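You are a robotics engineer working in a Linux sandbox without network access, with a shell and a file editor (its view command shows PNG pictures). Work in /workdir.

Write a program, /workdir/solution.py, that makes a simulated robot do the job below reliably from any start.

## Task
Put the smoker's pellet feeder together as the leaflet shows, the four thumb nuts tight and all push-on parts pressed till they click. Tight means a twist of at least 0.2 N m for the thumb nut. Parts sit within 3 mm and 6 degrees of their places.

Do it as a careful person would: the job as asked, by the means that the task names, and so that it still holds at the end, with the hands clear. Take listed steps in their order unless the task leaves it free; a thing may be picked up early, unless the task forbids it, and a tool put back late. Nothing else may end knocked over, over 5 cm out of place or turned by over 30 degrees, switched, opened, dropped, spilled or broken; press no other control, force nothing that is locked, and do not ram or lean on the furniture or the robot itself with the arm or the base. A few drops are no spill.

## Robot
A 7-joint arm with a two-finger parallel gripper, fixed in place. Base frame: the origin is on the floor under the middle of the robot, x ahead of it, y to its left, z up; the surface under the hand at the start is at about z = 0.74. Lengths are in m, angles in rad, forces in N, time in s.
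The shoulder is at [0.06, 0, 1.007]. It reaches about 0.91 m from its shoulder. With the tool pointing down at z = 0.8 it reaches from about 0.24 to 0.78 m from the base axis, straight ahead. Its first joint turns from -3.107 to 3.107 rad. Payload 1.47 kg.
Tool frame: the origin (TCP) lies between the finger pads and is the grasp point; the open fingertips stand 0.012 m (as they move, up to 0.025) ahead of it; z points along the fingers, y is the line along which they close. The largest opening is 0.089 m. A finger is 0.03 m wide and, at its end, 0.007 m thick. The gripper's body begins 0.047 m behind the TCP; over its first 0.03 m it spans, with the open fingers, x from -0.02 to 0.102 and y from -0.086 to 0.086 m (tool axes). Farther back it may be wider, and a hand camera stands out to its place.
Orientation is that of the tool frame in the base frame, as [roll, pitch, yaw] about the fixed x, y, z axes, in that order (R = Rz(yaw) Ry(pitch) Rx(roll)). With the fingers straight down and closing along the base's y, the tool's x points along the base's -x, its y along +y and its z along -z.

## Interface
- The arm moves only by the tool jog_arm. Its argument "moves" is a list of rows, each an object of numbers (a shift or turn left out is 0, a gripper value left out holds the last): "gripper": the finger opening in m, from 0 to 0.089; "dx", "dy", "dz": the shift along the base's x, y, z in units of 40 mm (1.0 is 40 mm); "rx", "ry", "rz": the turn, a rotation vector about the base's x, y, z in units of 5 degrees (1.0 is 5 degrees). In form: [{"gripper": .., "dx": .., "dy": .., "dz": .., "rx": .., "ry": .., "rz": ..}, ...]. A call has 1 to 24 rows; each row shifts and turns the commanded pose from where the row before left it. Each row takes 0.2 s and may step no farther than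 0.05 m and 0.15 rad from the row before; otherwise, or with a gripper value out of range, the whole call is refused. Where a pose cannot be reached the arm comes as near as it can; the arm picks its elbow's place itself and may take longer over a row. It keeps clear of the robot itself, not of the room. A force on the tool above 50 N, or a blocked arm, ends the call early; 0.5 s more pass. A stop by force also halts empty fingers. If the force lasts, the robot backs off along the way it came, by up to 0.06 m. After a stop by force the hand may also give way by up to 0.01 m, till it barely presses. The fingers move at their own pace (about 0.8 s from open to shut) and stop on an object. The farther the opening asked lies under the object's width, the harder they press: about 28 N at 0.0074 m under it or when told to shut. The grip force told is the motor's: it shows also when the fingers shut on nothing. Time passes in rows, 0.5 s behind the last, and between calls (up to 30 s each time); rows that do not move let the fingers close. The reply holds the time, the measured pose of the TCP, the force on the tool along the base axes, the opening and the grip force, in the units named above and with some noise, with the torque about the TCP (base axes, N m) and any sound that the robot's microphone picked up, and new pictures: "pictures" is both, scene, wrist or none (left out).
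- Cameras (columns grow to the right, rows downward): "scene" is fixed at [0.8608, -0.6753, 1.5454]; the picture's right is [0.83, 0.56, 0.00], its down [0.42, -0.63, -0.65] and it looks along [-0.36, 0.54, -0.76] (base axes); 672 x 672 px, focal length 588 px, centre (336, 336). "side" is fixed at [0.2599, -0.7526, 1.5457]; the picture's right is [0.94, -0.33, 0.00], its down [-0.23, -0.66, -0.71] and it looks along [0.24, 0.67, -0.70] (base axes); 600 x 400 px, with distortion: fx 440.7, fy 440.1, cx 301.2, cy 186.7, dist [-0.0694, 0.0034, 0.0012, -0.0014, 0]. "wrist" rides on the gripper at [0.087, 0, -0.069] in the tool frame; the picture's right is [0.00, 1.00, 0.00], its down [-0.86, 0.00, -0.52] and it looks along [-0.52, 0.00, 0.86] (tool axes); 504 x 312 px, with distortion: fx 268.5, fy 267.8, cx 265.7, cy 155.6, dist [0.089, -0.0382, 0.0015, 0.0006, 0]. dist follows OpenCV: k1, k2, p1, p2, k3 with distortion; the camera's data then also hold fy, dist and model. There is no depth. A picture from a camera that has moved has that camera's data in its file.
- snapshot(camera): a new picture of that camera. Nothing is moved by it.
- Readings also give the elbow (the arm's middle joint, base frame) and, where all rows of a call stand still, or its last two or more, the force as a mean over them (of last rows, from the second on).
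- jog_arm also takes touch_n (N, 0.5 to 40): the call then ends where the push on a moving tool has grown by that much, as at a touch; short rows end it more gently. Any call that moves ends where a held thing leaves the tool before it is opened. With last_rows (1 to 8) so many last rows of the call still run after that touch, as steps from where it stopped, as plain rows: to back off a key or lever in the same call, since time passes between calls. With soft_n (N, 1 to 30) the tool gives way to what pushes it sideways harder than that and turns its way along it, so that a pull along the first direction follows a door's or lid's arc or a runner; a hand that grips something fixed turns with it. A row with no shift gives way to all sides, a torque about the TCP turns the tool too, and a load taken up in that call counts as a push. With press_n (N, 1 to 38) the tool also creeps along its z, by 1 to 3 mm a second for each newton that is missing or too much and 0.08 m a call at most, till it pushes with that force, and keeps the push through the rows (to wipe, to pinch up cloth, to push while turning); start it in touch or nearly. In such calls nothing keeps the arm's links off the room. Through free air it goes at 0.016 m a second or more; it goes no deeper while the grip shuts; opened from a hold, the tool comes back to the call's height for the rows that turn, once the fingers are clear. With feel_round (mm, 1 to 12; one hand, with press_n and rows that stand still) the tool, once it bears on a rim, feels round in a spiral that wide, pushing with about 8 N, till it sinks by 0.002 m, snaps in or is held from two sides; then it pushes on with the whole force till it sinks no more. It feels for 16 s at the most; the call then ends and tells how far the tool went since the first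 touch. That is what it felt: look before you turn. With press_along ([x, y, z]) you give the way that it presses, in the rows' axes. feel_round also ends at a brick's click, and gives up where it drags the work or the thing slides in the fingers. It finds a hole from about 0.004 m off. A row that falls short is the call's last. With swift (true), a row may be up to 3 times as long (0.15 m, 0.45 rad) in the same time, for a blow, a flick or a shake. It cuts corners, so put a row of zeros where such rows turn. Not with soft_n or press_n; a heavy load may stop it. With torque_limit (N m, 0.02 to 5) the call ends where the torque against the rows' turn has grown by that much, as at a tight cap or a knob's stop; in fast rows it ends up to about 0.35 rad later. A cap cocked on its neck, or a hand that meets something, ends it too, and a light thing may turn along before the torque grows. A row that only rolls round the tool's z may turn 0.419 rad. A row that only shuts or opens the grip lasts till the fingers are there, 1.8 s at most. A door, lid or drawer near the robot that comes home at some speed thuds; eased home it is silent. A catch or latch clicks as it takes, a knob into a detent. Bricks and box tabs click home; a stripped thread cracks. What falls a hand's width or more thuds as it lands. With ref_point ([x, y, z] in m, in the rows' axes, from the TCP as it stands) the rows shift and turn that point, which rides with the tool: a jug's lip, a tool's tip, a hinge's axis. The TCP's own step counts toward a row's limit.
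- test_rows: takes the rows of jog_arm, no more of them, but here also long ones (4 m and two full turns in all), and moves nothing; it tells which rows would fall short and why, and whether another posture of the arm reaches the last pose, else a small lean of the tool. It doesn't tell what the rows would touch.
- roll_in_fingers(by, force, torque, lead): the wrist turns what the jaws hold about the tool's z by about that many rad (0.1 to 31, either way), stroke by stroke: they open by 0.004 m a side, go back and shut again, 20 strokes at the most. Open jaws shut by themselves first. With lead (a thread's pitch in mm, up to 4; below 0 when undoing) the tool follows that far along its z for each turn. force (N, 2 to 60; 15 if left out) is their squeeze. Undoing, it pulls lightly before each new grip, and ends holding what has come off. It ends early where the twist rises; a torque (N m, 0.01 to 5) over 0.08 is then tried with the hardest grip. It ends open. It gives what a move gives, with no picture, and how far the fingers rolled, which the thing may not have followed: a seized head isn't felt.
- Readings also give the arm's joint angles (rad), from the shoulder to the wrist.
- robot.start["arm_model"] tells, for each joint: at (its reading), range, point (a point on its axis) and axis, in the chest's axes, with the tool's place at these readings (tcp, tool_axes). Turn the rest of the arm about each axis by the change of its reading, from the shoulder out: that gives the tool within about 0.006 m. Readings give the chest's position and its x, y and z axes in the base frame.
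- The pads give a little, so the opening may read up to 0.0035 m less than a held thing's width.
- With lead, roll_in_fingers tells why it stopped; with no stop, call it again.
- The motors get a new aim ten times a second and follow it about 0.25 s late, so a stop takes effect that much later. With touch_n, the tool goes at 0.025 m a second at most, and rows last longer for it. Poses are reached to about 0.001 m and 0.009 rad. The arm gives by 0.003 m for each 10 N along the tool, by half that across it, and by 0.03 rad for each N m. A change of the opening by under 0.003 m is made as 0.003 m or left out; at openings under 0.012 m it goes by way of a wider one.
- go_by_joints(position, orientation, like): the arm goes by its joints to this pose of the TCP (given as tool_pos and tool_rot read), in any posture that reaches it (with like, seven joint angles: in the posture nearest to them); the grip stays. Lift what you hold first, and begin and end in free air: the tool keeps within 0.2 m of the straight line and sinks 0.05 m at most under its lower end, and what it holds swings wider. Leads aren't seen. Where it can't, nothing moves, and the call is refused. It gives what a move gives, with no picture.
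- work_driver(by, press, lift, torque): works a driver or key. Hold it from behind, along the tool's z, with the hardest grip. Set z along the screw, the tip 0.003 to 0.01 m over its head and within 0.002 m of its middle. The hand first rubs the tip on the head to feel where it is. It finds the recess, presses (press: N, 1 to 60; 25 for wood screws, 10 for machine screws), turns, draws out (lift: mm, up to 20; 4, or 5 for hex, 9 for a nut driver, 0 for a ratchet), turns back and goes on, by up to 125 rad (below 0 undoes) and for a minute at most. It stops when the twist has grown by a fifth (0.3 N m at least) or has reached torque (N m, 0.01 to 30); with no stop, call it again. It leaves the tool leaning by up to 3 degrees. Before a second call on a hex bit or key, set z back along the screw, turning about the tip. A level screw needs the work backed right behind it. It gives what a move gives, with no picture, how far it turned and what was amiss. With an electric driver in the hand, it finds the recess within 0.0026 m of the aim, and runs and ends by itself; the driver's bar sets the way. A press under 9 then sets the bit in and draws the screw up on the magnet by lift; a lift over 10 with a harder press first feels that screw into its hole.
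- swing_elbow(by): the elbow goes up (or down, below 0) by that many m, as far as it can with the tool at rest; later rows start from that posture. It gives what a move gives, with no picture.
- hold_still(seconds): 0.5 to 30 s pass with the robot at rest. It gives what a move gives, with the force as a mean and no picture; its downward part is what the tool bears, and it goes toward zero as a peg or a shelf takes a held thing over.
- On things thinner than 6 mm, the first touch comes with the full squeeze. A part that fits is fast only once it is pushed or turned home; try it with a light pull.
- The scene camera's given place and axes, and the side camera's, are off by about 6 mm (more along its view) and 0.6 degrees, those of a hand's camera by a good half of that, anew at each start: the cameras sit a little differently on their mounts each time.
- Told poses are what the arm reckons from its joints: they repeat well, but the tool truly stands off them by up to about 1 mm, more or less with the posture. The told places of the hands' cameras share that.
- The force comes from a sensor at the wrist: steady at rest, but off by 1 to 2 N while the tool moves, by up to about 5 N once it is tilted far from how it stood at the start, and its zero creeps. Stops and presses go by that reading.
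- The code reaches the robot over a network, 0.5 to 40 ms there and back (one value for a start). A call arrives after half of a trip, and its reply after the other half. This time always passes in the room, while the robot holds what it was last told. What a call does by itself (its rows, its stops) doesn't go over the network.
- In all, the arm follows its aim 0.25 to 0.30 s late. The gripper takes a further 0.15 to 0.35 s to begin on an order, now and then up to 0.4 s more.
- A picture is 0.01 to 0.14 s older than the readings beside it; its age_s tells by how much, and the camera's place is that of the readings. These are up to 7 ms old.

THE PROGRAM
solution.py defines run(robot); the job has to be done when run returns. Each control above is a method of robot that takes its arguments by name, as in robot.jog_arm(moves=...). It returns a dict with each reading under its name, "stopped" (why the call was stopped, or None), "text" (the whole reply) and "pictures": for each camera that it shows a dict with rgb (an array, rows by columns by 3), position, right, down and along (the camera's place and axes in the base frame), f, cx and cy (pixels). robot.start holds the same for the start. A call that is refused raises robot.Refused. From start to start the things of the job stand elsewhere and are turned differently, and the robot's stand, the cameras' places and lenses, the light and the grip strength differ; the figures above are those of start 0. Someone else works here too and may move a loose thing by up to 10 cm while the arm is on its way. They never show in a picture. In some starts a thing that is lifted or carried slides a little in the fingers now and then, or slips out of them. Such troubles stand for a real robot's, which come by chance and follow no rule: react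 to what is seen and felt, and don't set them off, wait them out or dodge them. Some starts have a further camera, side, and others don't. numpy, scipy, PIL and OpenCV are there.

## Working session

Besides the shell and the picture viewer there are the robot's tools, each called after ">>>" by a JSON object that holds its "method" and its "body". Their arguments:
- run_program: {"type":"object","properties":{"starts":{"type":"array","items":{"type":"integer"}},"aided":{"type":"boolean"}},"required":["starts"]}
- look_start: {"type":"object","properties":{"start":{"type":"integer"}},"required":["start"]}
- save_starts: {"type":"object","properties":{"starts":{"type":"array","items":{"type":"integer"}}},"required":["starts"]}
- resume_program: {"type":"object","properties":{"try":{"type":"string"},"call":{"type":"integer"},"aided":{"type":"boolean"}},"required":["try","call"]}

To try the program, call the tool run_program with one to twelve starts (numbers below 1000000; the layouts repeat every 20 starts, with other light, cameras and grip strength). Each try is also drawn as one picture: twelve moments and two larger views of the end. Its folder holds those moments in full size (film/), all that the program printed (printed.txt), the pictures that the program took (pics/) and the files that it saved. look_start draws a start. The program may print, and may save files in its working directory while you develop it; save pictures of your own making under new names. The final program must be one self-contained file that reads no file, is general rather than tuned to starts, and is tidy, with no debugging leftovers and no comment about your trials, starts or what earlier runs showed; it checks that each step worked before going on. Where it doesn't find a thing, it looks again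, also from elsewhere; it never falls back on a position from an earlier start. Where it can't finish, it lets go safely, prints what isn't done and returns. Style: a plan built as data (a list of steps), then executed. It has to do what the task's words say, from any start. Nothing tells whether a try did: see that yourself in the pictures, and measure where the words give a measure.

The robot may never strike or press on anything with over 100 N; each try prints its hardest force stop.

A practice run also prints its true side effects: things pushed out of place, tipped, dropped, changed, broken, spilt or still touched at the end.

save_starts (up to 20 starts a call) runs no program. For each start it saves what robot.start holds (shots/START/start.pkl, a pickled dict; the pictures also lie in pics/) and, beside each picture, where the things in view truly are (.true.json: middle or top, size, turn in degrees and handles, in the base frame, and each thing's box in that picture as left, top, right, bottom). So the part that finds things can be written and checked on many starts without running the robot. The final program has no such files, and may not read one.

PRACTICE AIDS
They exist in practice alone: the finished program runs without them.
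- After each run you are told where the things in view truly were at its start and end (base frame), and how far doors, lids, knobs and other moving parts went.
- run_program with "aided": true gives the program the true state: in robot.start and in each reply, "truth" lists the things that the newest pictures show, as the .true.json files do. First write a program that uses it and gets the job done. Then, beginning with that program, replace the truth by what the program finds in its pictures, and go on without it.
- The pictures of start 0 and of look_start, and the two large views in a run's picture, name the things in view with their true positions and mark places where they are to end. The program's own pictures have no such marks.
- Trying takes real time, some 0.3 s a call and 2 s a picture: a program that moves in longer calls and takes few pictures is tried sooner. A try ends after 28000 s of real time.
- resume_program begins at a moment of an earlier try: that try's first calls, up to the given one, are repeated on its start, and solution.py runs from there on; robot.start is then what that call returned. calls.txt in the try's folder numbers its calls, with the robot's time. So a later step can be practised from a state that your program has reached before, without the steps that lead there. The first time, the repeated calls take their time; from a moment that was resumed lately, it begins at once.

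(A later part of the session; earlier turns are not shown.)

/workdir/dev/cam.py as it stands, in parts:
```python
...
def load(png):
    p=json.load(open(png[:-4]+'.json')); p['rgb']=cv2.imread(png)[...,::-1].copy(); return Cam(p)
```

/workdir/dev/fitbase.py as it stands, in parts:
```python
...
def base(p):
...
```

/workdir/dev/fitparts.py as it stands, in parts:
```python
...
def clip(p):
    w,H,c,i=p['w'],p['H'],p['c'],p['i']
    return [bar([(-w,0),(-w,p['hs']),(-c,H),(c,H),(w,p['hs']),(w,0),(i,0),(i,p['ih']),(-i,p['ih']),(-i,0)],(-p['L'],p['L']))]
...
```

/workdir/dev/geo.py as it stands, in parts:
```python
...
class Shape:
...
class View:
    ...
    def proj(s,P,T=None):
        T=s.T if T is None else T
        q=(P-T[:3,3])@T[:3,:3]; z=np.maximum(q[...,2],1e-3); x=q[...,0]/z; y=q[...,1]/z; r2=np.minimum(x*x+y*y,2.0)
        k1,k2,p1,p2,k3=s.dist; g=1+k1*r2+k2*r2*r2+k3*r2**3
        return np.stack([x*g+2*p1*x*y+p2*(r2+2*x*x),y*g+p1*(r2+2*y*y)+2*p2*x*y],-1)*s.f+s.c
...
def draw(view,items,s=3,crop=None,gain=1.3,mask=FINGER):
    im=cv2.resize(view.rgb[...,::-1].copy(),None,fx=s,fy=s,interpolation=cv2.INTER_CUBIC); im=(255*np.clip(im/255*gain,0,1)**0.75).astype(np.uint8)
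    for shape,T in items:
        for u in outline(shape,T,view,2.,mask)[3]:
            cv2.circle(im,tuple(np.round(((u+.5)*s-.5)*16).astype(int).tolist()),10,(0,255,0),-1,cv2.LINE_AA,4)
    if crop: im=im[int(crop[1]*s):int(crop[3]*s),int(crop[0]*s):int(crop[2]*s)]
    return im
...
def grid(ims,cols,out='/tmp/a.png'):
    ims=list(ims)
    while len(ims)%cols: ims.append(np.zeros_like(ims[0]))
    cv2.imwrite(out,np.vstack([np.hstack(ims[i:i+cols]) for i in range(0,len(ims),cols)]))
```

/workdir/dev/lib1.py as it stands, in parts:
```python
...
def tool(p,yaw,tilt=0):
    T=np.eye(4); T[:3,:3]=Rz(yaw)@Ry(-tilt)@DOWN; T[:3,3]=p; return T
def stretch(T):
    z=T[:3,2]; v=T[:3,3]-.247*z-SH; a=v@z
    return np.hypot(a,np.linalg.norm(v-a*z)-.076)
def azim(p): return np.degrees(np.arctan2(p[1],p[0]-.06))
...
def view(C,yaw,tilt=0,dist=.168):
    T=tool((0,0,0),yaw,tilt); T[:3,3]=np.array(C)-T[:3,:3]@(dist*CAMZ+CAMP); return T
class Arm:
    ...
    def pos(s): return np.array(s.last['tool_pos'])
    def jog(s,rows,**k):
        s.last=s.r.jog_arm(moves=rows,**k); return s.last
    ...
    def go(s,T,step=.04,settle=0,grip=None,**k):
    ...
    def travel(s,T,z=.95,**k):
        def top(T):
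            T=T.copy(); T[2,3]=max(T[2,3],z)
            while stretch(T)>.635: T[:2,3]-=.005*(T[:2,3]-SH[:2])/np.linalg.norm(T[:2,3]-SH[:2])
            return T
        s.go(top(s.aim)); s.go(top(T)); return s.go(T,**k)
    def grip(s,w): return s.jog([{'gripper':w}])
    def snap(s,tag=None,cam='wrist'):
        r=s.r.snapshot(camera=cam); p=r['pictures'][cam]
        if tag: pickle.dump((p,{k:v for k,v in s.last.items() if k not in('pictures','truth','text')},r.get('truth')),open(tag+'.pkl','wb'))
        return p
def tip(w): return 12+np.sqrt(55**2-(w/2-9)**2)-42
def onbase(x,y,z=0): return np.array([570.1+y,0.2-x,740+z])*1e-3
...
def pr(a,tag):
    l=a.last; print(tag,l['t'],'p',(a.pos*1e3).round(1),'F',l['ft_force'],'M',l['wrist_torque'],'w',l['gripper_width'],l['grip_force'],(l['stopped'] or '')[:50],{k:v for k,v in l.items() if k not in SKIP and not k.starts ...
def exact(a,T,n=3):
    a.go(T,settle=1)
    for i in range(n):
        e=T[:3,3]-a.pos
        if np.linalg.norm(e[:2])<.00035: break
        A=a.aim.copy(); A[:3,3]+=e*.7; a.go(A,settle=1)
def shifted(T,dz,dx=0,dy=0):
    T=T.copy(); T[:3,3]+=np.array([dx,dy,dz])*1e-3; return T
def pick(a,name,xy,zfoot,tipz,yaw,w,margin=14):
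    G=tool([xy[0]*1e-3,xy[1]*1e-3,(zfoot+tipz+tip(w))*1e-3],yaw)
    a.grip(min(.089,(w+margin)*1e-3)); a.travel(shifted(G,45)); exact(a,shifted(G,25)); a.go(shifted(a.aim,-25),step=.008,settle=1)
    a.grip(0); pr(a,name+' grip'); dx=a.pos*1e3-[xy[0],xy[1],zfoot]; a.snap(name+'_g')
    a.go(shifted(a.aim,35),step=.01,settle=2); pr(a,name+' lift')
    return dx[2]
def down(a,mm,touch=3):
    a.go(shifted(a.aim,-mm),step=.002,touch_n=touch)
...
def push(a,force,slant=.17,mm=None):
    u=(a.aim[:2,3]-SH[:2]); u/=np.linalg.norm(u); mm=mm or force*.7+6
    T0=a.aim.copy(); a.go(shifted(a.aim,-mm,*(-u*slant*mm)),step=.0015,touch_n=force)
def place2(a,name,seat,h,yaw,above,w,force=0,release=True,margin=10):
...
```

View /workdir/start0/pics/000_scene.png

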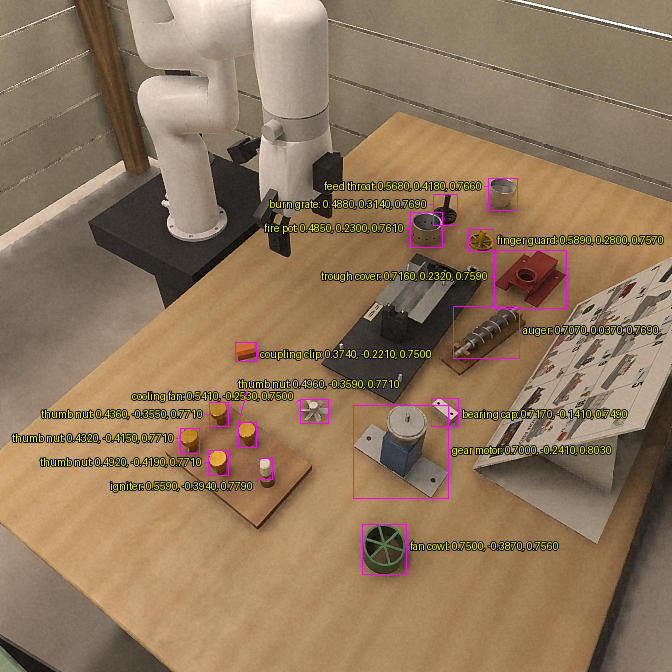

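```bash
cd /workdir; cat dev/leaf.py; ls runs/00[2-5]_start0 runs/00[2-5]_start0/pics pics | head -80; cat runs/011_start0/printed.txt | tail -12 | cut -c1-250
```

```text
from cam import *
import glob
f=sorted(glob.glob('../runs/004_start0/pics/*wrist.png'))[1:]
O=np.array([0.8254,0.214,0.742]); ex=np.array([-0.0168,-0.412,0.0])/5; ey=np.array([0.1385,-0.008,0.231])/3
order=[(2,c) for c in range(5)]+[(1,c) for c in range(4,-1,-1)]+[(0,c) for c in range(5)]
T={}
for (r,c),fn in zip(order,f):
    cam=load(fn); N=520
    u,v=np.meshgrid(np.linspace(-.05,1.05,N),np.linspace(1.05,-.05,N))
    P=O+ex*(c+u[...,None])+ey*(r+v[...,None])
    uv=cam.proj(P).astype(np.float32)
    im=cv2.remap(cam.rgb[...,::-1].copy(),uv[...,0],uv[...,1],cv2.INTER_LANCZOS4)
    T[(2-r)*5+c]=cv2.convertScaleAbs(im,alpha=1.45)
cv2.imwrite('/tmp/l0.png',np.vstack([np.hstack([T[i] for i in (0,1,2)]),np.hstack([T[i] for i in (3,4,5)])]))
cv2.imwrite('/tmp/l1.png',np.vstack([np.hstack([T[i] for i in (6,7,8)]),np.hstack([T[i] for i in (9,10,11)])]))
cv2.imwrite('/tmp/l2.png',np.hstack([T[i] for i in (12,13,14)]))
pics:

runs/002_start0:
calls.txt
film
film.png
pics
printed.txt
solution.py

runs/002_start0/pics:
000_scene.json
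000_scene.png
000_side.json
000_side.png
000_wrist.json
000_wrist.png
002_wrist.json
002_wrist.png
004_wrist.json
004_wrist.png
007_wrist.json
007_wrist.png

runs/003_start0:
calls.txt
film
film.png
pics
printed.txt
solution.py

runs/003_start0/pics:
000_scene.json
000_scene.png
000_side.json
000_side.png
000_wrist.json
000_wrist.png
003_wrist.json
003_wrist.png
006_wrist.json
006_wrist.png
008_wrist.json
008_wrist.png
010_wrist.json
010_wrist.png
012_wrist.json
012_wrist.png
014_wrist.json
014_wrist.png
017_wrist.json
017_wrist.png
019_wrist.json
019_wrist.png
021_wrist.json
021_wrist.png
023_wrist.json
023_wrist.png
025_wrist.json
025_wrist.png
028_wrist.json
028_wrist.png
030_wrist.json
030_wrist.png
032_wrist.json
032_wrist.png
034_wrist.json
034_wrist.png

runs/004_start0:
calls.txt
film
film.png
pics
printed.txt
solution.py

runs/004_start0/pics:
000_scene.json
 stroke37 773.6 p [ 628.  -128.2  812.2] F [2.3, -2.3, 0.5] M [0.01, -0.03, 0.01] w 0.0257 27.8  
 stroke38 777.8 p [ 627.8 -128.4  811.7] F [2.2, -2.0, 0.4] M [0.0, 0.01, 0.03] w 0.0261 28.2  
 stroke39 781.6 p [ 627.5 -128.1  812.4] F [1.9, -2.3, 0.9] M [-0.03, -0.07, 0.02] w 0.0261 28.1  
 stroke40 785.6 p [ 627.6 -127.9  812.2] F [1.9, -2.7, 0.8] M [-0.01, -0.05, 0.02] w 0.0261 27.6  
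 stroke41 789.7 p [ 627.4 -127.8  812.3] F [2.3, -2.0, 0.3] M [-0.01, -0.04, 0.03] w 0.0257 28.6  
 stroke42 793.7 p [ 627.5 -127.9  812.6] F [1.0, -2.4, 2.1] M [0.04, 0.01, 0.03] w 0.0257 27.9  
 stroke43 797.8 p [ 626.5 -128.   811.9] F [-2.0, 0.3, 1.2] M [-0.03, 0.07, -0.09] w 0.0257 28.1 stopped in row 3: the torque grew by the amount as 
 tight 801.0 p [ 626.7 -127.8  811.9] F [-1.0, 0.0, 0.7] M [-0.01, -0.05, -0.15] w 0.0257 28.0 stopped in row 6: the torque grew by the amount as 
[3.138, 0.004, -0.197]
 tight 802.1 p [ 626.7 -127.8  811.9] F [-0.2, 0.6, 0.1] M [-0.07, -0.04, -0.16] w 0.0257 27.9 stopped in row 3: the torque grew by the amount as 
[3.138, 0.004, -0.227]
 open 803.3 p [ 626.7 -127.8  811.9] F [-0.2, 0.3, 0.2] M [-0.04, -0.03, 0.0] w 0.0356 0.0  
```

```bash
cd /workdir/dev; python3 leaf.py; ls /tmp/l?.png
```

```text
/tmp/l0.png
/tmp/l1.png
/tmp/l2.png
```

View /tmp/l1.png

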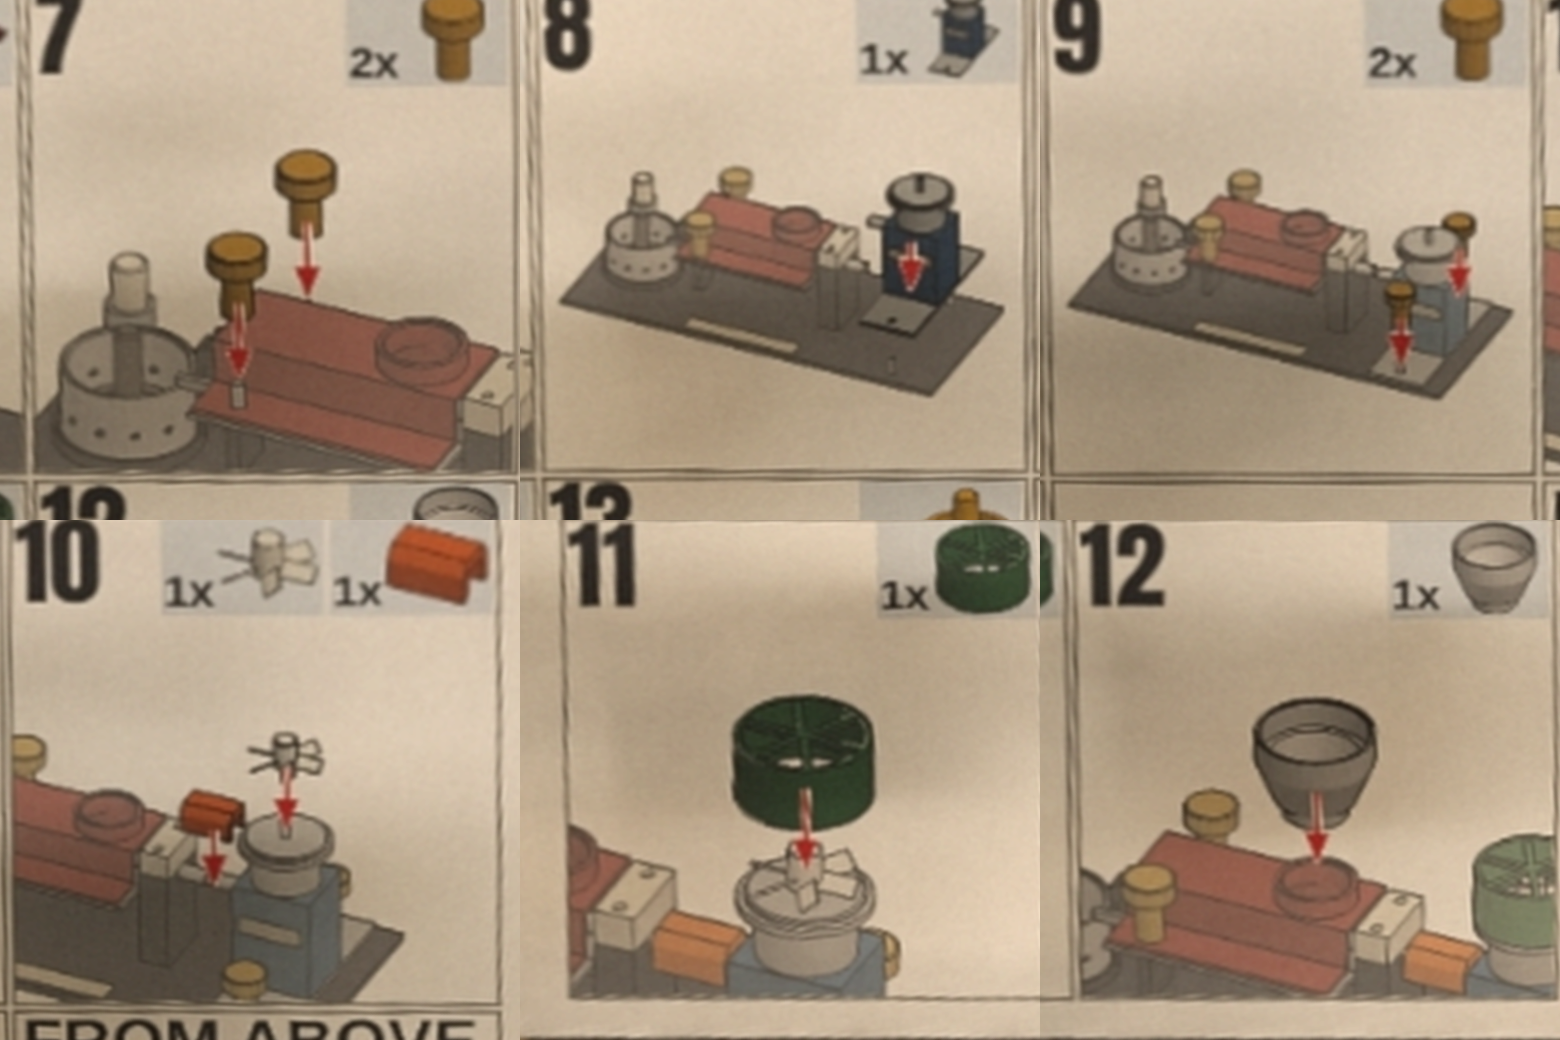

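View /tmp/l2.png

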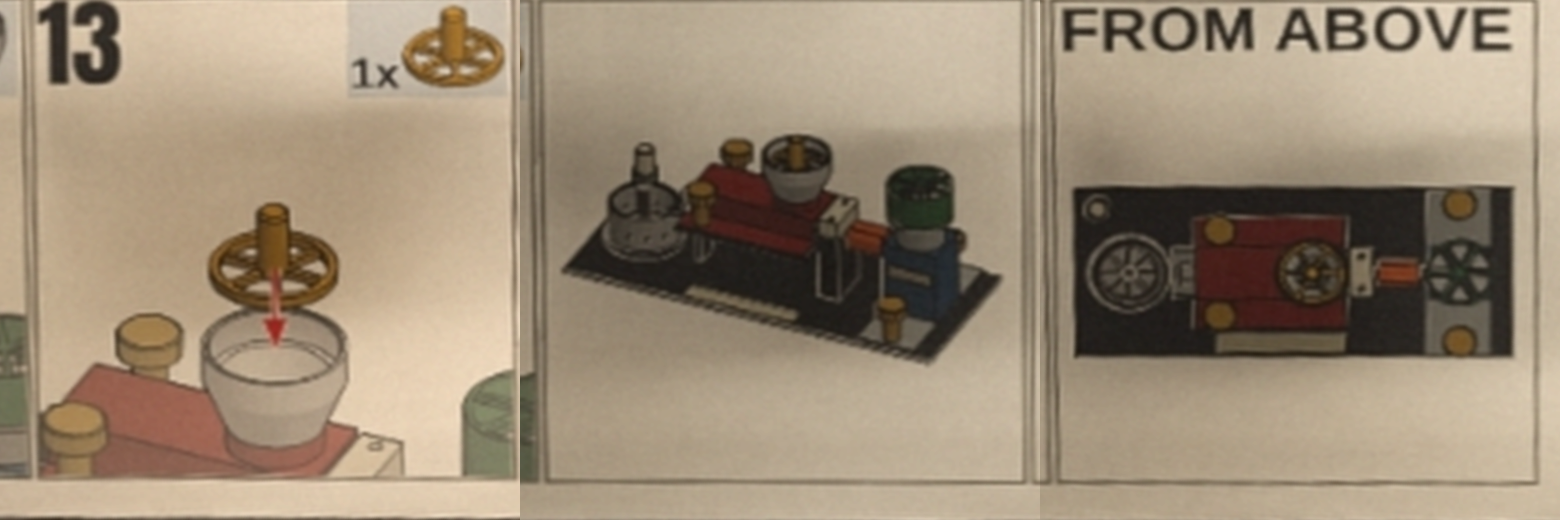

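```bash
cd /workdir; python3 - <<'E'
import json,glob
for s in range(20):
    fs=glob.glob(f'shots/{s}/pics/*scene.true.json') or glob.glob(f'shots/{s}/*scene*.true.json')
    d=json.load(open(fs[0]))
    if s==0: print(fs, json.dumps(d)[:1500])
    L=d if isinstance(d,list) else d.get('things',d)
    print(s,[(t.get('middle'),t.get('turn'),t.get('size')) for t in L if 'housing' in t['name']], len(L))
E
```

```text
['shots/0/pics/000_scene.true.json'] {"time_s": 0.0, "things": [{"name": "fire pot", "centre": [0.485, 0.23, 0.761], "size": [0.06, 0.06, 0.042], "yaw": -118.0, "tilt": 0, "foot_top_z": [0.74, 0.782], "box": [410, 212, 442, 247]}, {"name": "burn grate", "centre": [0.488, 0.314, 0.769], "size": [0.052, 0.052, 0.058], "yaw": -87.0, "tilt": 0, "foot_top_z": [0.74, 0.798], "box": [433, 194, 457, 225]}, {"name": "auger", "centre": [0.707, 0.037, 0.769], "size": [0.166, 0.032, 0.032], "yaw": -105.0, "tilt": 11, "foot_top_z": [0.75, 0.788], "box": [453, 306, 519, 358]}, {"name": "trough cover", "centre": [0.716, 0.232, 0.759], "size": [0.116, 0.094, 0.038], "yaw": -97.0, "tilt": 0, "foot_top_z": [0.74, 0.778], "box": [494, 250, 566, 308]}, {"name": "feed throat", "centre": [0.568, 0.418, 0.766], "size": [0.058, 0.058, 0.052], "yaw": -64.0, "tilt": 0, "foot_top_z": [0.74, 0.792], "box": [488, 178, 517, 210]}, {"name": "finger guard", "centre": [0.589, 0.28, 0.757], "size": [0.051, 0.051, 0.034], "yaw": -79.0, "tilt": 0, "foot_top_z": [0.74, 0.774], "box": [468, 229, 493, 251]}, {"name": "gear motor", "centre": [0.7, -0.241, 0.803], "size": [0.075, 0.14, 0.126], "yaw": -94.0, "tilt": 0, "foot_top_z": [0.74, 0.866], "box": [353, 405, 448, 498]}, {"name": "igniter", "centre": [0.559, -0.394, 0.779], "size": [0.016, 0.016, 0.054], "yaw": -94.0, "tilt": 0, "foot_top_z": [0.752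, 0.806], "box": [259, 458, 272, 479]}, {"name": "bearing cap", "centre": [0.717, -0.141, 0.749], "size": [0.018, 0.04, 0.018], "yaw": -103.0, "tilt": 
0 [] 16
1 [] 16
2 [] 16
3 [] 16
4 [] 16
5 [] 16
6 [] 16
7 [] 16
8 [] 16
9 [] 16
10 [] 16
11 [] 16
12 [] 16
13 [] 16
14 [] 16
15 [] 16
16 [] 16
17 [] 16
18 [] 16
19 [] 16
```

```bash
cd /workdir; python3 - <<'E'
import json,glob,pickle
for s in range(20):
    d=json.load(open(f'shots/{s}/pics/000_scene.true.json'))
    if s==0: print(d.keys(), [t['name'] for t in d['things']])
    print(s,{k:v for k,v in d.items() if k not in('things','time_s')})
st=pickle.load(open('shots/3/start.pkl','rb')); print(st.keys()); print(st['arm_model'])
E
grep -rn "housing" shots/*/pics/*.true.json | cut -c1-100 | head -3
```

```text
dict_keys(['time_s', 'things']) ['fire pot', 'burn grate', 'auger', 'trough cover', 'feed throat', 'finger guard', 'gear motor', 'igniter', 'bearing cap', 'coupling clip', 'cooling fan', 'fan cowl', 'thumb nut', 'thumb nut', 'thumb nut', 'thumb nut']
0 {}
1 {}
2 {}
3 {}
4 {}
5 {}
6 {}
7 {}
8 {}
9 {}
10 {}
11 {}
12 {}
13 {}
14 {}
15 {}
16 {}
17 {}
18 {}
19 {}
dict_keys(['stopped', 'text', 't', 'tool_pos', 'tool_rot', 'ft_force', 'wrist_torque', 'gripper_width', 'grip_force', 'joint angles', 'elbow', 'chest position', 'chest axes', 'pictures', 'arm_model'])
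{'at': [-0.98698, 0.02618, -0.0274, 1.88705, 0.00087, 1.22749, 2.12599], 'range': [[-3.05433, 3.05433], [-2.02458, 2.05949], [-3.05433, 3.05433], [-0.05236, 3.15905], [-3.05433, 3.05433], [-1.65806, 3.10669], [-3.05433, 3.05433]], 'point': [[0.06, 0.0, 0.0], [0.06, 0.0, 0.0], [0.0642, -0.0064, 0.2929], [0.0919, -0.051, 0.2915], [0.2761, -0.347, 0.2495], [0.2761, -0.347, 0.2495], [0.3162, -0.4116, 0.1526]], 'axis': [[0.0, 0.0, 1.0], [0.8344, 0.5512, 0.0], [0.0144, -0.0218, 0.9997], [0.8491, 0.5282, -0.0007], [0.4973, -0.7999, -0.3358], [0.8493, 0.5279, 0.0001], [0.0005, -0.0007, -1.0]], 'slides': [False, False, False, False, False, False, False], 'tcp': [0.3163, -0.4117, 0.0028], 'tool_axes': [[-1.0, -0.0011, -0.0005], [-0.0011, 1.0, -0.0007], [0.0005, -0.0007, -1.0]]}
```

```bash
cd /workdir/dev; python3 - <<'E'
from geo import *
from fitbase import base
import json
par,T,m=pickle.load(open('base0.pkl','rb')); sh=Shape(base(par))
ims=[]
for s in range(20):
    st=pickle.load(open(f'../shots/{s}/start.pkl','rb')); p=st['pictures']['scene']; v=View(p)
    im=draw(v,[(sh,T)],1,mask=None,gain=1.0)
    u=v.proj(np.array([.6,0,.76])).astype(int); u=np.clip(u,160,np.array(im.shape[1::-1])-160)
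    ims.append(im[u[1]-160:u[1]+160,u[0]-160:u[0]+160]); print(s,im.shape,list(st['pictures']),st['tool_pos'],st['tool_rot'])
grid(ims,5)
E
```

```text
0 (672, 672, 3) ['scene', 'wrist', 'side'] [0.4695, -0.1686, 1.0304] [-3.14, 0.0, -3.141]
1 (672, 672, 3) ['scene', 'wrist', 'side'] [0.3375, -0.3055, 1.0133] [3.141, 0.0, -3.14]
2 (672, 672, 3) ['scene', 'wrist', 'side'] [0.4147, 0.1827, 1.0986] [-3.141, 0.0, 3.141]
3 (672, 672, 3) ['scene', 'wrist', 'side'] [0.3163, -0.4119, 1.0098] [3.142, 0.0, 3.141]
4 (672, 672, 3) ['scene', 'wrist', 'side'] [0.2671, -0.2384, 1.0699] [-3.141, 0.0, 3.142]
5 (672, 672, 3) ['scene', 'wrist', 'side'] [0.3435, -0.3744, 1.0228] [3.141, 0.0, -3.141]
6 (672, 672, 3) ['scene', 'wrist', 'side'] [0.4134, 0.1837, 1.047] [-3.141, 0.002, -3.138]
7 (672, 672, 3) ['scene', 'wrist', 'side'] [0.3998, -0.3542, 1.0589] [3.14, 0.0, -3.142]
8 (672, 672, 3) ['scene', 'wrist', 'side'] [0.4335, -0.2417, 1.0461] [-3.141, 0.0, -3.14]
9 (672, 672, 3) ['scene', 'wrist', 'side'] [0.3017, -0.3452, 1.0894] [3.14, 0.0, 3.14]
10 (672, 672, 3) ['scene', 'wrist', 'side'] [0.3332, -0.3877, 1.0704] [-3.141, 0.0, 3.14]
11 (672, 672, 3) ['scene', 'wrist', 'side'] [0.3251, -0.268, 1.0267] [-3.141, 0.0, 3.141]
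12 (672, 672, 3) ['scene', 'wrist', 'side'] [0.4037, -0.2263, 1.0521] [-3.141, 0.0, 3.142]
13 (672, 672, 3) ['scene', 'wrist', 'side'] [0.2637, -0.3029, 1.0269] [3.141, 0.0, 3.141]
14 (672, 672, 3) ['scene', 'wrist', 'side'] [0.4582, -0.0664, 1.059] [-3.141, 0.0, -3.142]
15 (672, 672, 3) ['scene', 'wrist', 'side'] [0.3827, -0.0835, 1.0988] [-3.14, 0.0, 3.14]
16 (672, 672, 3) ['scene', 'wrist', 'side'] [0.456, -0.0812, 1.0114] [-3.141, 0.0, 3.142]
17 (672, 672, 3) ['scene', 'wrist', 'side'] [0.2077, -0.316, 1.0305] [3.14, 0.001, 3.142]
18 (672, 672, 3) ['scene', 'wrist', 'side'] [0.4568, -0.0749, 1.0961] [-3.142, 0.0, -3.142]
19 (672, 672, 3) ['scene', 'wrist', 'side'] [0.4556, -0.0818, 1.0217] [3.142, 0.0, 3.141]
```

View /tmp/a.png

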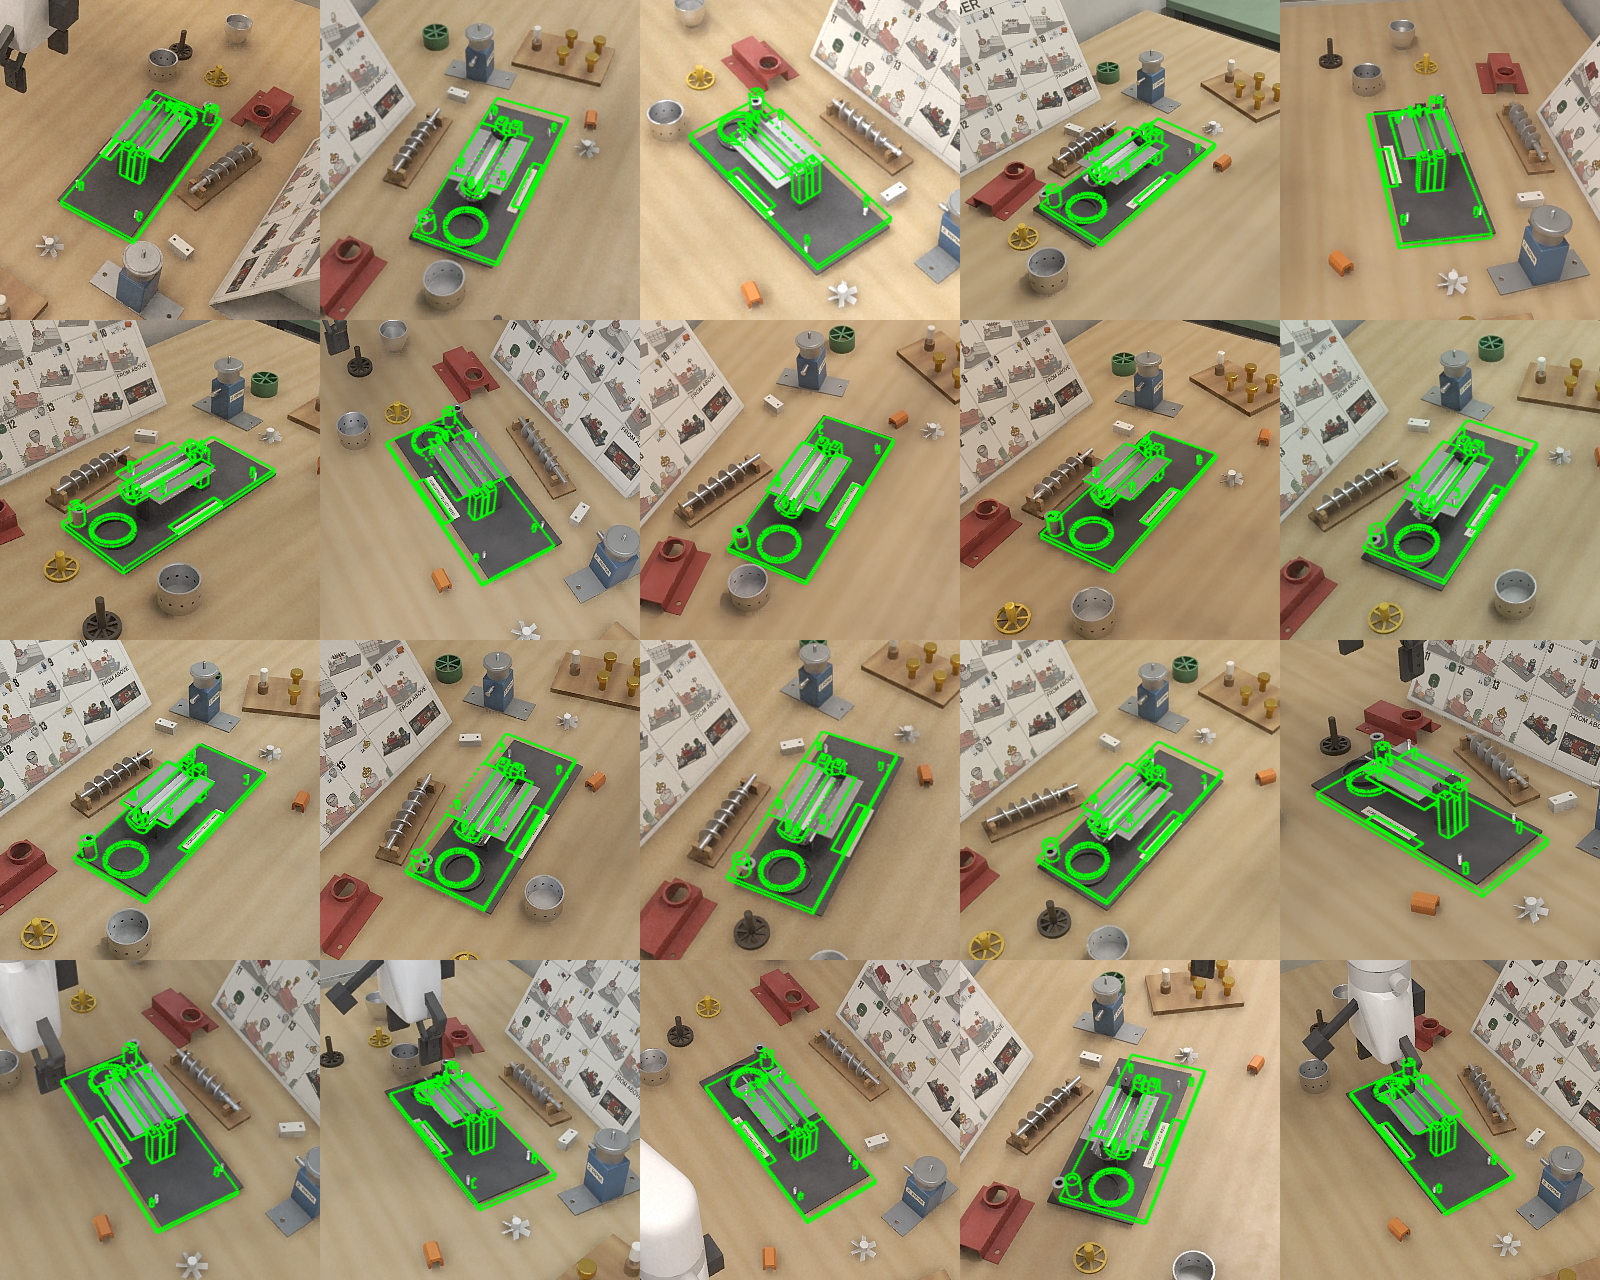

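```bash
cd /workdir; ls runs/011_start0/film runs/011_start0/pics | head -50; python3 - <<'E'
import cv2,glob,numpy as np
fs=sorted(glob.glob('runs/011_start0/film/*'))
im=cv2.imread(fs[-2]); print(im.shape)
a=[cv2.imread(f) for f in fs[-4:]]
cv2.imwrite('/tmp/a.png',np.vstack([np.hstack(a[:2]),np.hstack(a[2:])]))
E
```

```text
runs/011_start0/film:
00_207s.png
01_231s.png
02_244s.png
03_316s.png
04_433s.png
05_483s.png
06_510s.png
07_567s.png
08_629s.png
09_698s.png
10_736s.png
11_805s.png

runs/011_start0/pics:
209_wrist.json
209_wrist.png
219_wrist.json
219_wrist.png
228_wrist.json
228_wrist.png
280_wrist.json
280_wrist.png
287_wrist.json
287_wrist.png
293_wrist.json
293_wrist.png
305_wrist.json
305_wrist.png
314_wrist.json
314_wrist.png
413_wrist.json
413_wrist.png
(400, 640, 3)
```

View /tmp/a.png

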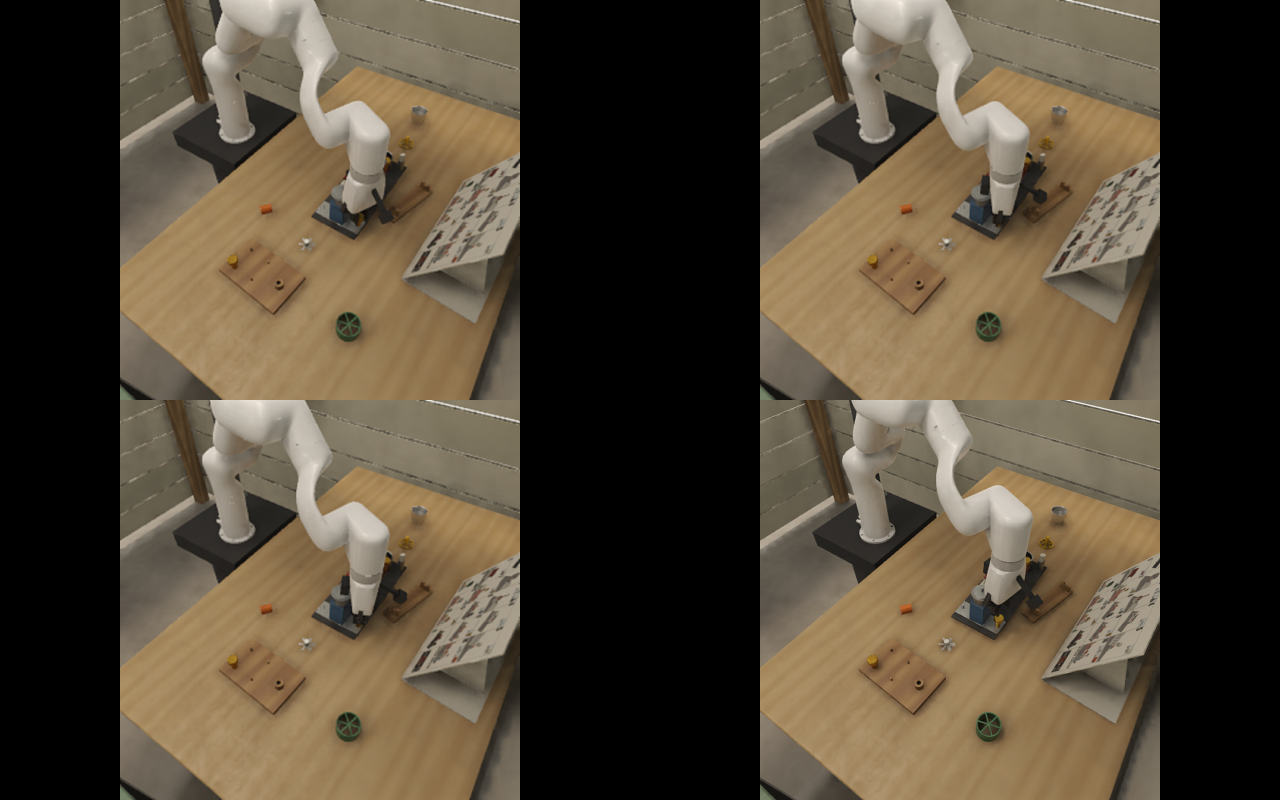

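```bash
cd /workdir; cp dev/lib1.py solution.py; cat >> solution.py <<'E'
def carry(a,name,seat,off,R,above,w,force=0,margin=10):
    S=np.eye(4); S[:3,:3]=R; S[:3,3]=seat+off; print(name,'seat tcp',(S[:3,3]*1e3).round(1))
    a.travel(shifted(S,above+25),z=1.0); exact(a,shifted(S,above)); pr(a,' above'); a.snap(name+'_a')
    down(a,above+4); pr(a,' touch')
    if force:
        down(a,max(0,(a.pos[2]-S[2,3])*1e3)+8,8); pr(a,' touch8')
        push(a,force); pr(a,' push')
    a.grip(min(.089,(w+margin)*1e-3)); pr(a,' open'); a.aim=a.T; a.go(shifted(a.aim,50),step=.01,settle=2); a.snap(name+'_r')
def run(robot):
    a=Arm(robot); a.go(shifted(a.aim,60)); a.grip(.034)
    S=onbase(128,-58,12)
    a.travel(tool([S[0],S[1],.85],180))
    for yaw in (180,160,145,135,200,215,225):
        a.go(tool([S[0],S[1],.835],yaw),settle=1); down(a,40); pr(a,'probe%d'%yaw); a.go(tool([S[0],S[1],.835],yaw))
    a.go(tool([S[0],S[1],.9],180))
    a.go(tool([S[0],S[1],.9],30)); a.go(tool([S[0],S[1],.835],30),settle=1); print(a.last['text'])
    for yaw in (0,-10,-20,-30):
        print(yaw,robot.test_rows(moves=[{'rz':(yaw-30)/5}])['text'])
    a.go(tool([S[0],S[1],.9],30))
    h=pick(a,'nut',(432,-414.5),752,29,180,26,12); place2(a,'nut4',S,h,30,20,26,0,False)
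    for k in range(70):
        a.jog([{'rz':-4},{'rz':-3.6},{'gripper':.032},{'rz':4},{'rz':3.6},{'gripper':0}]*4,torque_limit=.2); pr(a,' strokes%d'%k)
        if a.last['stopped']: print(a.last['text']); break
    a.aim=a.T
    if a.last['gripper_width']<.028:
        for i in range(3):
            a.jog([{'rz':-.2} for i in range(8)],torque_limit=.3); pr(a,' tight'); print(a.last['tool_rot']); a.aim=a.T
    a.grip(.036); pr(a,' open'); a.aim=a.T; a.go(shifted(a.aim,70),step=.01,settle=2)
    h=pick(a,'clip',(374,-220.5),740,3,232.75,22); place2(a,'clip',onbase(80.5,0,63.7),h,270,20,22,25)
    h=pick(a,'fan',(541.2,-252.3),740,10,180,14); place2(a,'fan',onbase(128,0,120),h,180,24,14,25)
    c=np.array([.7509,-.3865,.74]); yaw=azim(c)+180; G=tool(c,yaw,-25); t=tip(56)
    G[:3,3]=c+[0,0,.018]-G[:3,2]*(t-10)*1e-3; print('stretch',stretch(G))
    P=G.copy(); P[:3,3]-=G[:3,2]*.05; a.grip(.074); a.travel(P); a.snap('cowl_p'); exact(a,P); D=G.copy(); D[:3,3]+=a.aim[:3,3]-P[:3,3]; a.go(D,step=.008,settle=2); a.grip(0); pr(a,'cowl grip'); a.snap('cowl_g')
    off=a.pos-c; a.go(shifted(a.aim,35),step=.01,settle=2); pr(a,'cowl lift')
    carry(a,'cowl',onbase(128,0,117),off,G[:3,:3],35,56,25)
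    h=pick(a,'throat',(568.1,419.1),740,38,220,58); place2(a,'throat',onbase(14,0,97.5),h,180,20,58,25)
    h=pick(a,'guard',(589.5,280.1),740,20,200,13); place2(a,'guard',onbase(14,0,133.5),h,180,30,13,25)
    for i,(x,y) in enumerate(((14,180),(100,180),(-100,180),(100,30),(0,30))):
        a.travel(view(onbase(x,0,100),y,0,.2),z=1.0,settle=3); a.snap('end%d'%i)
E
```

```text
(no output)
```

>>> {"method": "resume_program", "body": {"try": "011_start0", "call": 363, "aided": true}}

```text
start 0: the program ran to its end; ended at 1135 s after 204 calls; force stops 0; side effects: none; picture: runs/012_start0/film.png
truly, at the start (base frame, m): fire pot middle [0.485, 0.23, 0.761], turned -118.0 degrees; burn grate middle [0.488, 0.314, 0.769], turned -87.0 degrees; auger middle [0.707, 0.037, 0.769], turned -105.0 degrees; trough cover middle [0.716, 0.232, 0.759], turned -97.0 degrees; feed throat middle [0.568, 0.418, 0.766], turned -64.0 degrees; finger guard middle [0.589, 0.28, 0.757], turned -79.0 degrees; gear motor middle [0.7, -0.241, 0.803], turned -94.0 degrees; igniter middle [0.559, -0.394, 0.779], turned -94.0 degrees; bearing cap middle [0.717, -0.141, 0.749], turned -103.0 degrees; coupling clip middle [0.374, -0.221, 0.75], turned -127.0 degrees; cooling fan middle [0.541, -0.253, 0.75], turned -89.0 degrees; fan cowl middle [0.75, -0.387, 0.756], turned -104.0 degrees; thumb nut middle [0.436, -0.355, 0.771], turned -94.0 degrees; thumb nut middle [0.432, -0.415, 0.771], turned -94.0 degrees; thumb nut middle [0.496, -0.359, 0.771], turned -94.0 degrees; thumb nut middle [0.492, -0.419, 0.771], turned -94.0 degrees
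truly, at the end (base frame, m): fire pot middle [0.571, 0.128, 0.77], turned -118.0 degrees; burn grate middle [0.57, 0.129, 0.781], turned -86.0 degrees; auger middle [0.57, 0.005, 0.812], turned -90.0 degrees; trough cover middle [0.571, 0.017, 0.827], turned -90.0 degrees; feed throat middle [0.571, -0.014, 0.861], turned -105.0 degrees; finger guard middle [0.571, -0.014, 0.888], turned -99.0 degrees; gear motor middle [0.57, -0.119, 0.812], turned -90.0 degrees; igniter middle [0.624, 0.152, 0.78], turned -129.0 degrees; bearing cap middle [0.57, -0.052, 0.827], turned -90.0 degrees; coupling clip middle [0.57, -0.081, 0.815], turned -90.0 degrees; cooling fan middle [0.57, -0.128, 0.872], turned -89.0 degrees; fan cowl middle [0.57, -0.128, 0.873], turned -104.0 degrees; thumb nut middle [0.628, -0.128, 0.772], turned -91.0 degrees; thumb nut middle [0.512, -0.128, 0.777], turned 110.0 degrees; thumb nut middle [0.606, 0.058, 0.83], turned 166.0 degrees; thumb nut middle [0.534, 0.058, 0.83], turned -139.0 degrees
.08, -0.01] w 0.0541 26.9  
cowl lift 1018.3 p [ 746.9 -384.3  803.8] F [0.3, -0.2, -0.1] M [0.05, 0.04, -0.01] w 0.0541 27.9  
cowl seat tcp [ 566.2 -125.5  885. ]
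 above 1026.8 p [ 566.4 -125.6  920.1] F [0.3, -0.3, 0.0] M [0.06, 0.05, 0.0] w 0.0541 27.9  
 touch 1031.3 p [ 566.2 -126.   886.3] F [0.0, -0.1, 0.9] M [0.03, 0.04, 0.0] w 0.0541 27.8 stopped in row 19: the force on the tool changed b 
 touch8 1032.7 p [ 566.4 -126.1  886.3] F [-0.1, 0.0, 1.2] M [0.03, 0.08, -0.01] w 0.0541 27.8 stopped in row 4: the force on the tool changed by 
 push 1035.7 p [ 566.1 -126.2  884.8] F [-2.3, 0.3, -0.3] M [-0.03, -0.27, -0.01] w 0.0541 27.4 stopped in row 12: the force on the tool changed b {'heard': 'snap'}
 open 1037.1 p [ 566.4 -125.9  885.5] F [0.4, 0.0, 0.3] M [0.03, 0.07, -0.02] w 0.0663 0.0  
throat grip 1050.3 p [567.9 419.  798.9] F [0.3, -0.1, 0.6] M [0.01, 0.04, 0.0] w 0.0561 27.8  
throat lift 1052.1 p [567.8 418.8 834. ] F [0.5, -0.1, -0.4] M [0.02, 0.07, -0.01] w 0.0561 27.2  
throat seat tcp [570.1 -13.8 896.4]
 above 1061.9 p [570.4 -13.1 916.4] F [0.3, 0.0, -0.1] M [0.01, 0.04, -0.01] w 0.0561 27.7  
 touch 1065.3 p [570.5 -14.4 894.6] F [1.7, -0.9, -0.7] M [-0.05, 0.06, -0.01] w 0.0561 27.5 stopped in row 13: the force on the tool changed b 
 touch8 1067.0 p [570.6 -14.1 893.9] F [0.7, -1.0, 1.2] M [0.0, 0.05, -0.01] w 0.0561 27.4 stopped in row 5: the force on the tool changed by 
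 push 1070.4 p [571.2 -14.5 891.8] F [1.6, -1.7, 1.2] M [-0.18, -0.04, -0.02] w 0.0561 27.2 stopped in row 14: the force on the tool changed b 
 open 1071.6 p [569.5 -14.1 891.4] F [0.6, 0.5, 0.4] M [-0.07, 0.08, -0.01] w 0.0677 0.2  
guard grip 1086.8 p [589.  279.9 785.2] F [0.1, 0.1, 0.9] M [-0.03, 0.02, -0.01] w 0.0129 28.0  
guard lift 1088.6 p [588.9 280.3 819.6] F [0.5, 0.3, 0.4] M [-0.03, 0.07, -0.01] w 0.0129 27.6  
guard seat tcp [570.1 -13.8 918.7]
 above 1097.5 p [570.3 -14.3 949. ] F [0.2, 0.3, 0.2] M [-0.04, 0.02, -0.01] w 0.0129 28.1  
 touch 1102.0 p [570.5 -13.5 916.1] F [0.5, 0.1, 0.6] M [-0.03, 0.04, 0.0] w 0.0129 27.8 stopped in row 18: the force on the tool changed b 
 touch8 1103.4 p [570.9 -13.5 916. ] F [-0.1, 0.2, 0.5] M [-0.02, 0.01, -0.01] w 0.0129 27.5 stopped in row 4: the force on the tool changed by 
 push 1107.2 p [571.5 -14.1 908.8] F [-2.4, -0.2, 24.1] M [0.02, 0.09, 0.0] w 0.0129 28.0  
 open 1108.8 p [572.1 -14.3 908.9] F [0.2, 0.4, 0.3] M [-0.05, 0.03, -0.01] w 0.0228 0.0  
SHORT [572.1 -14.3 958.9] [ -5.2   0.3 -16.9] None []
```

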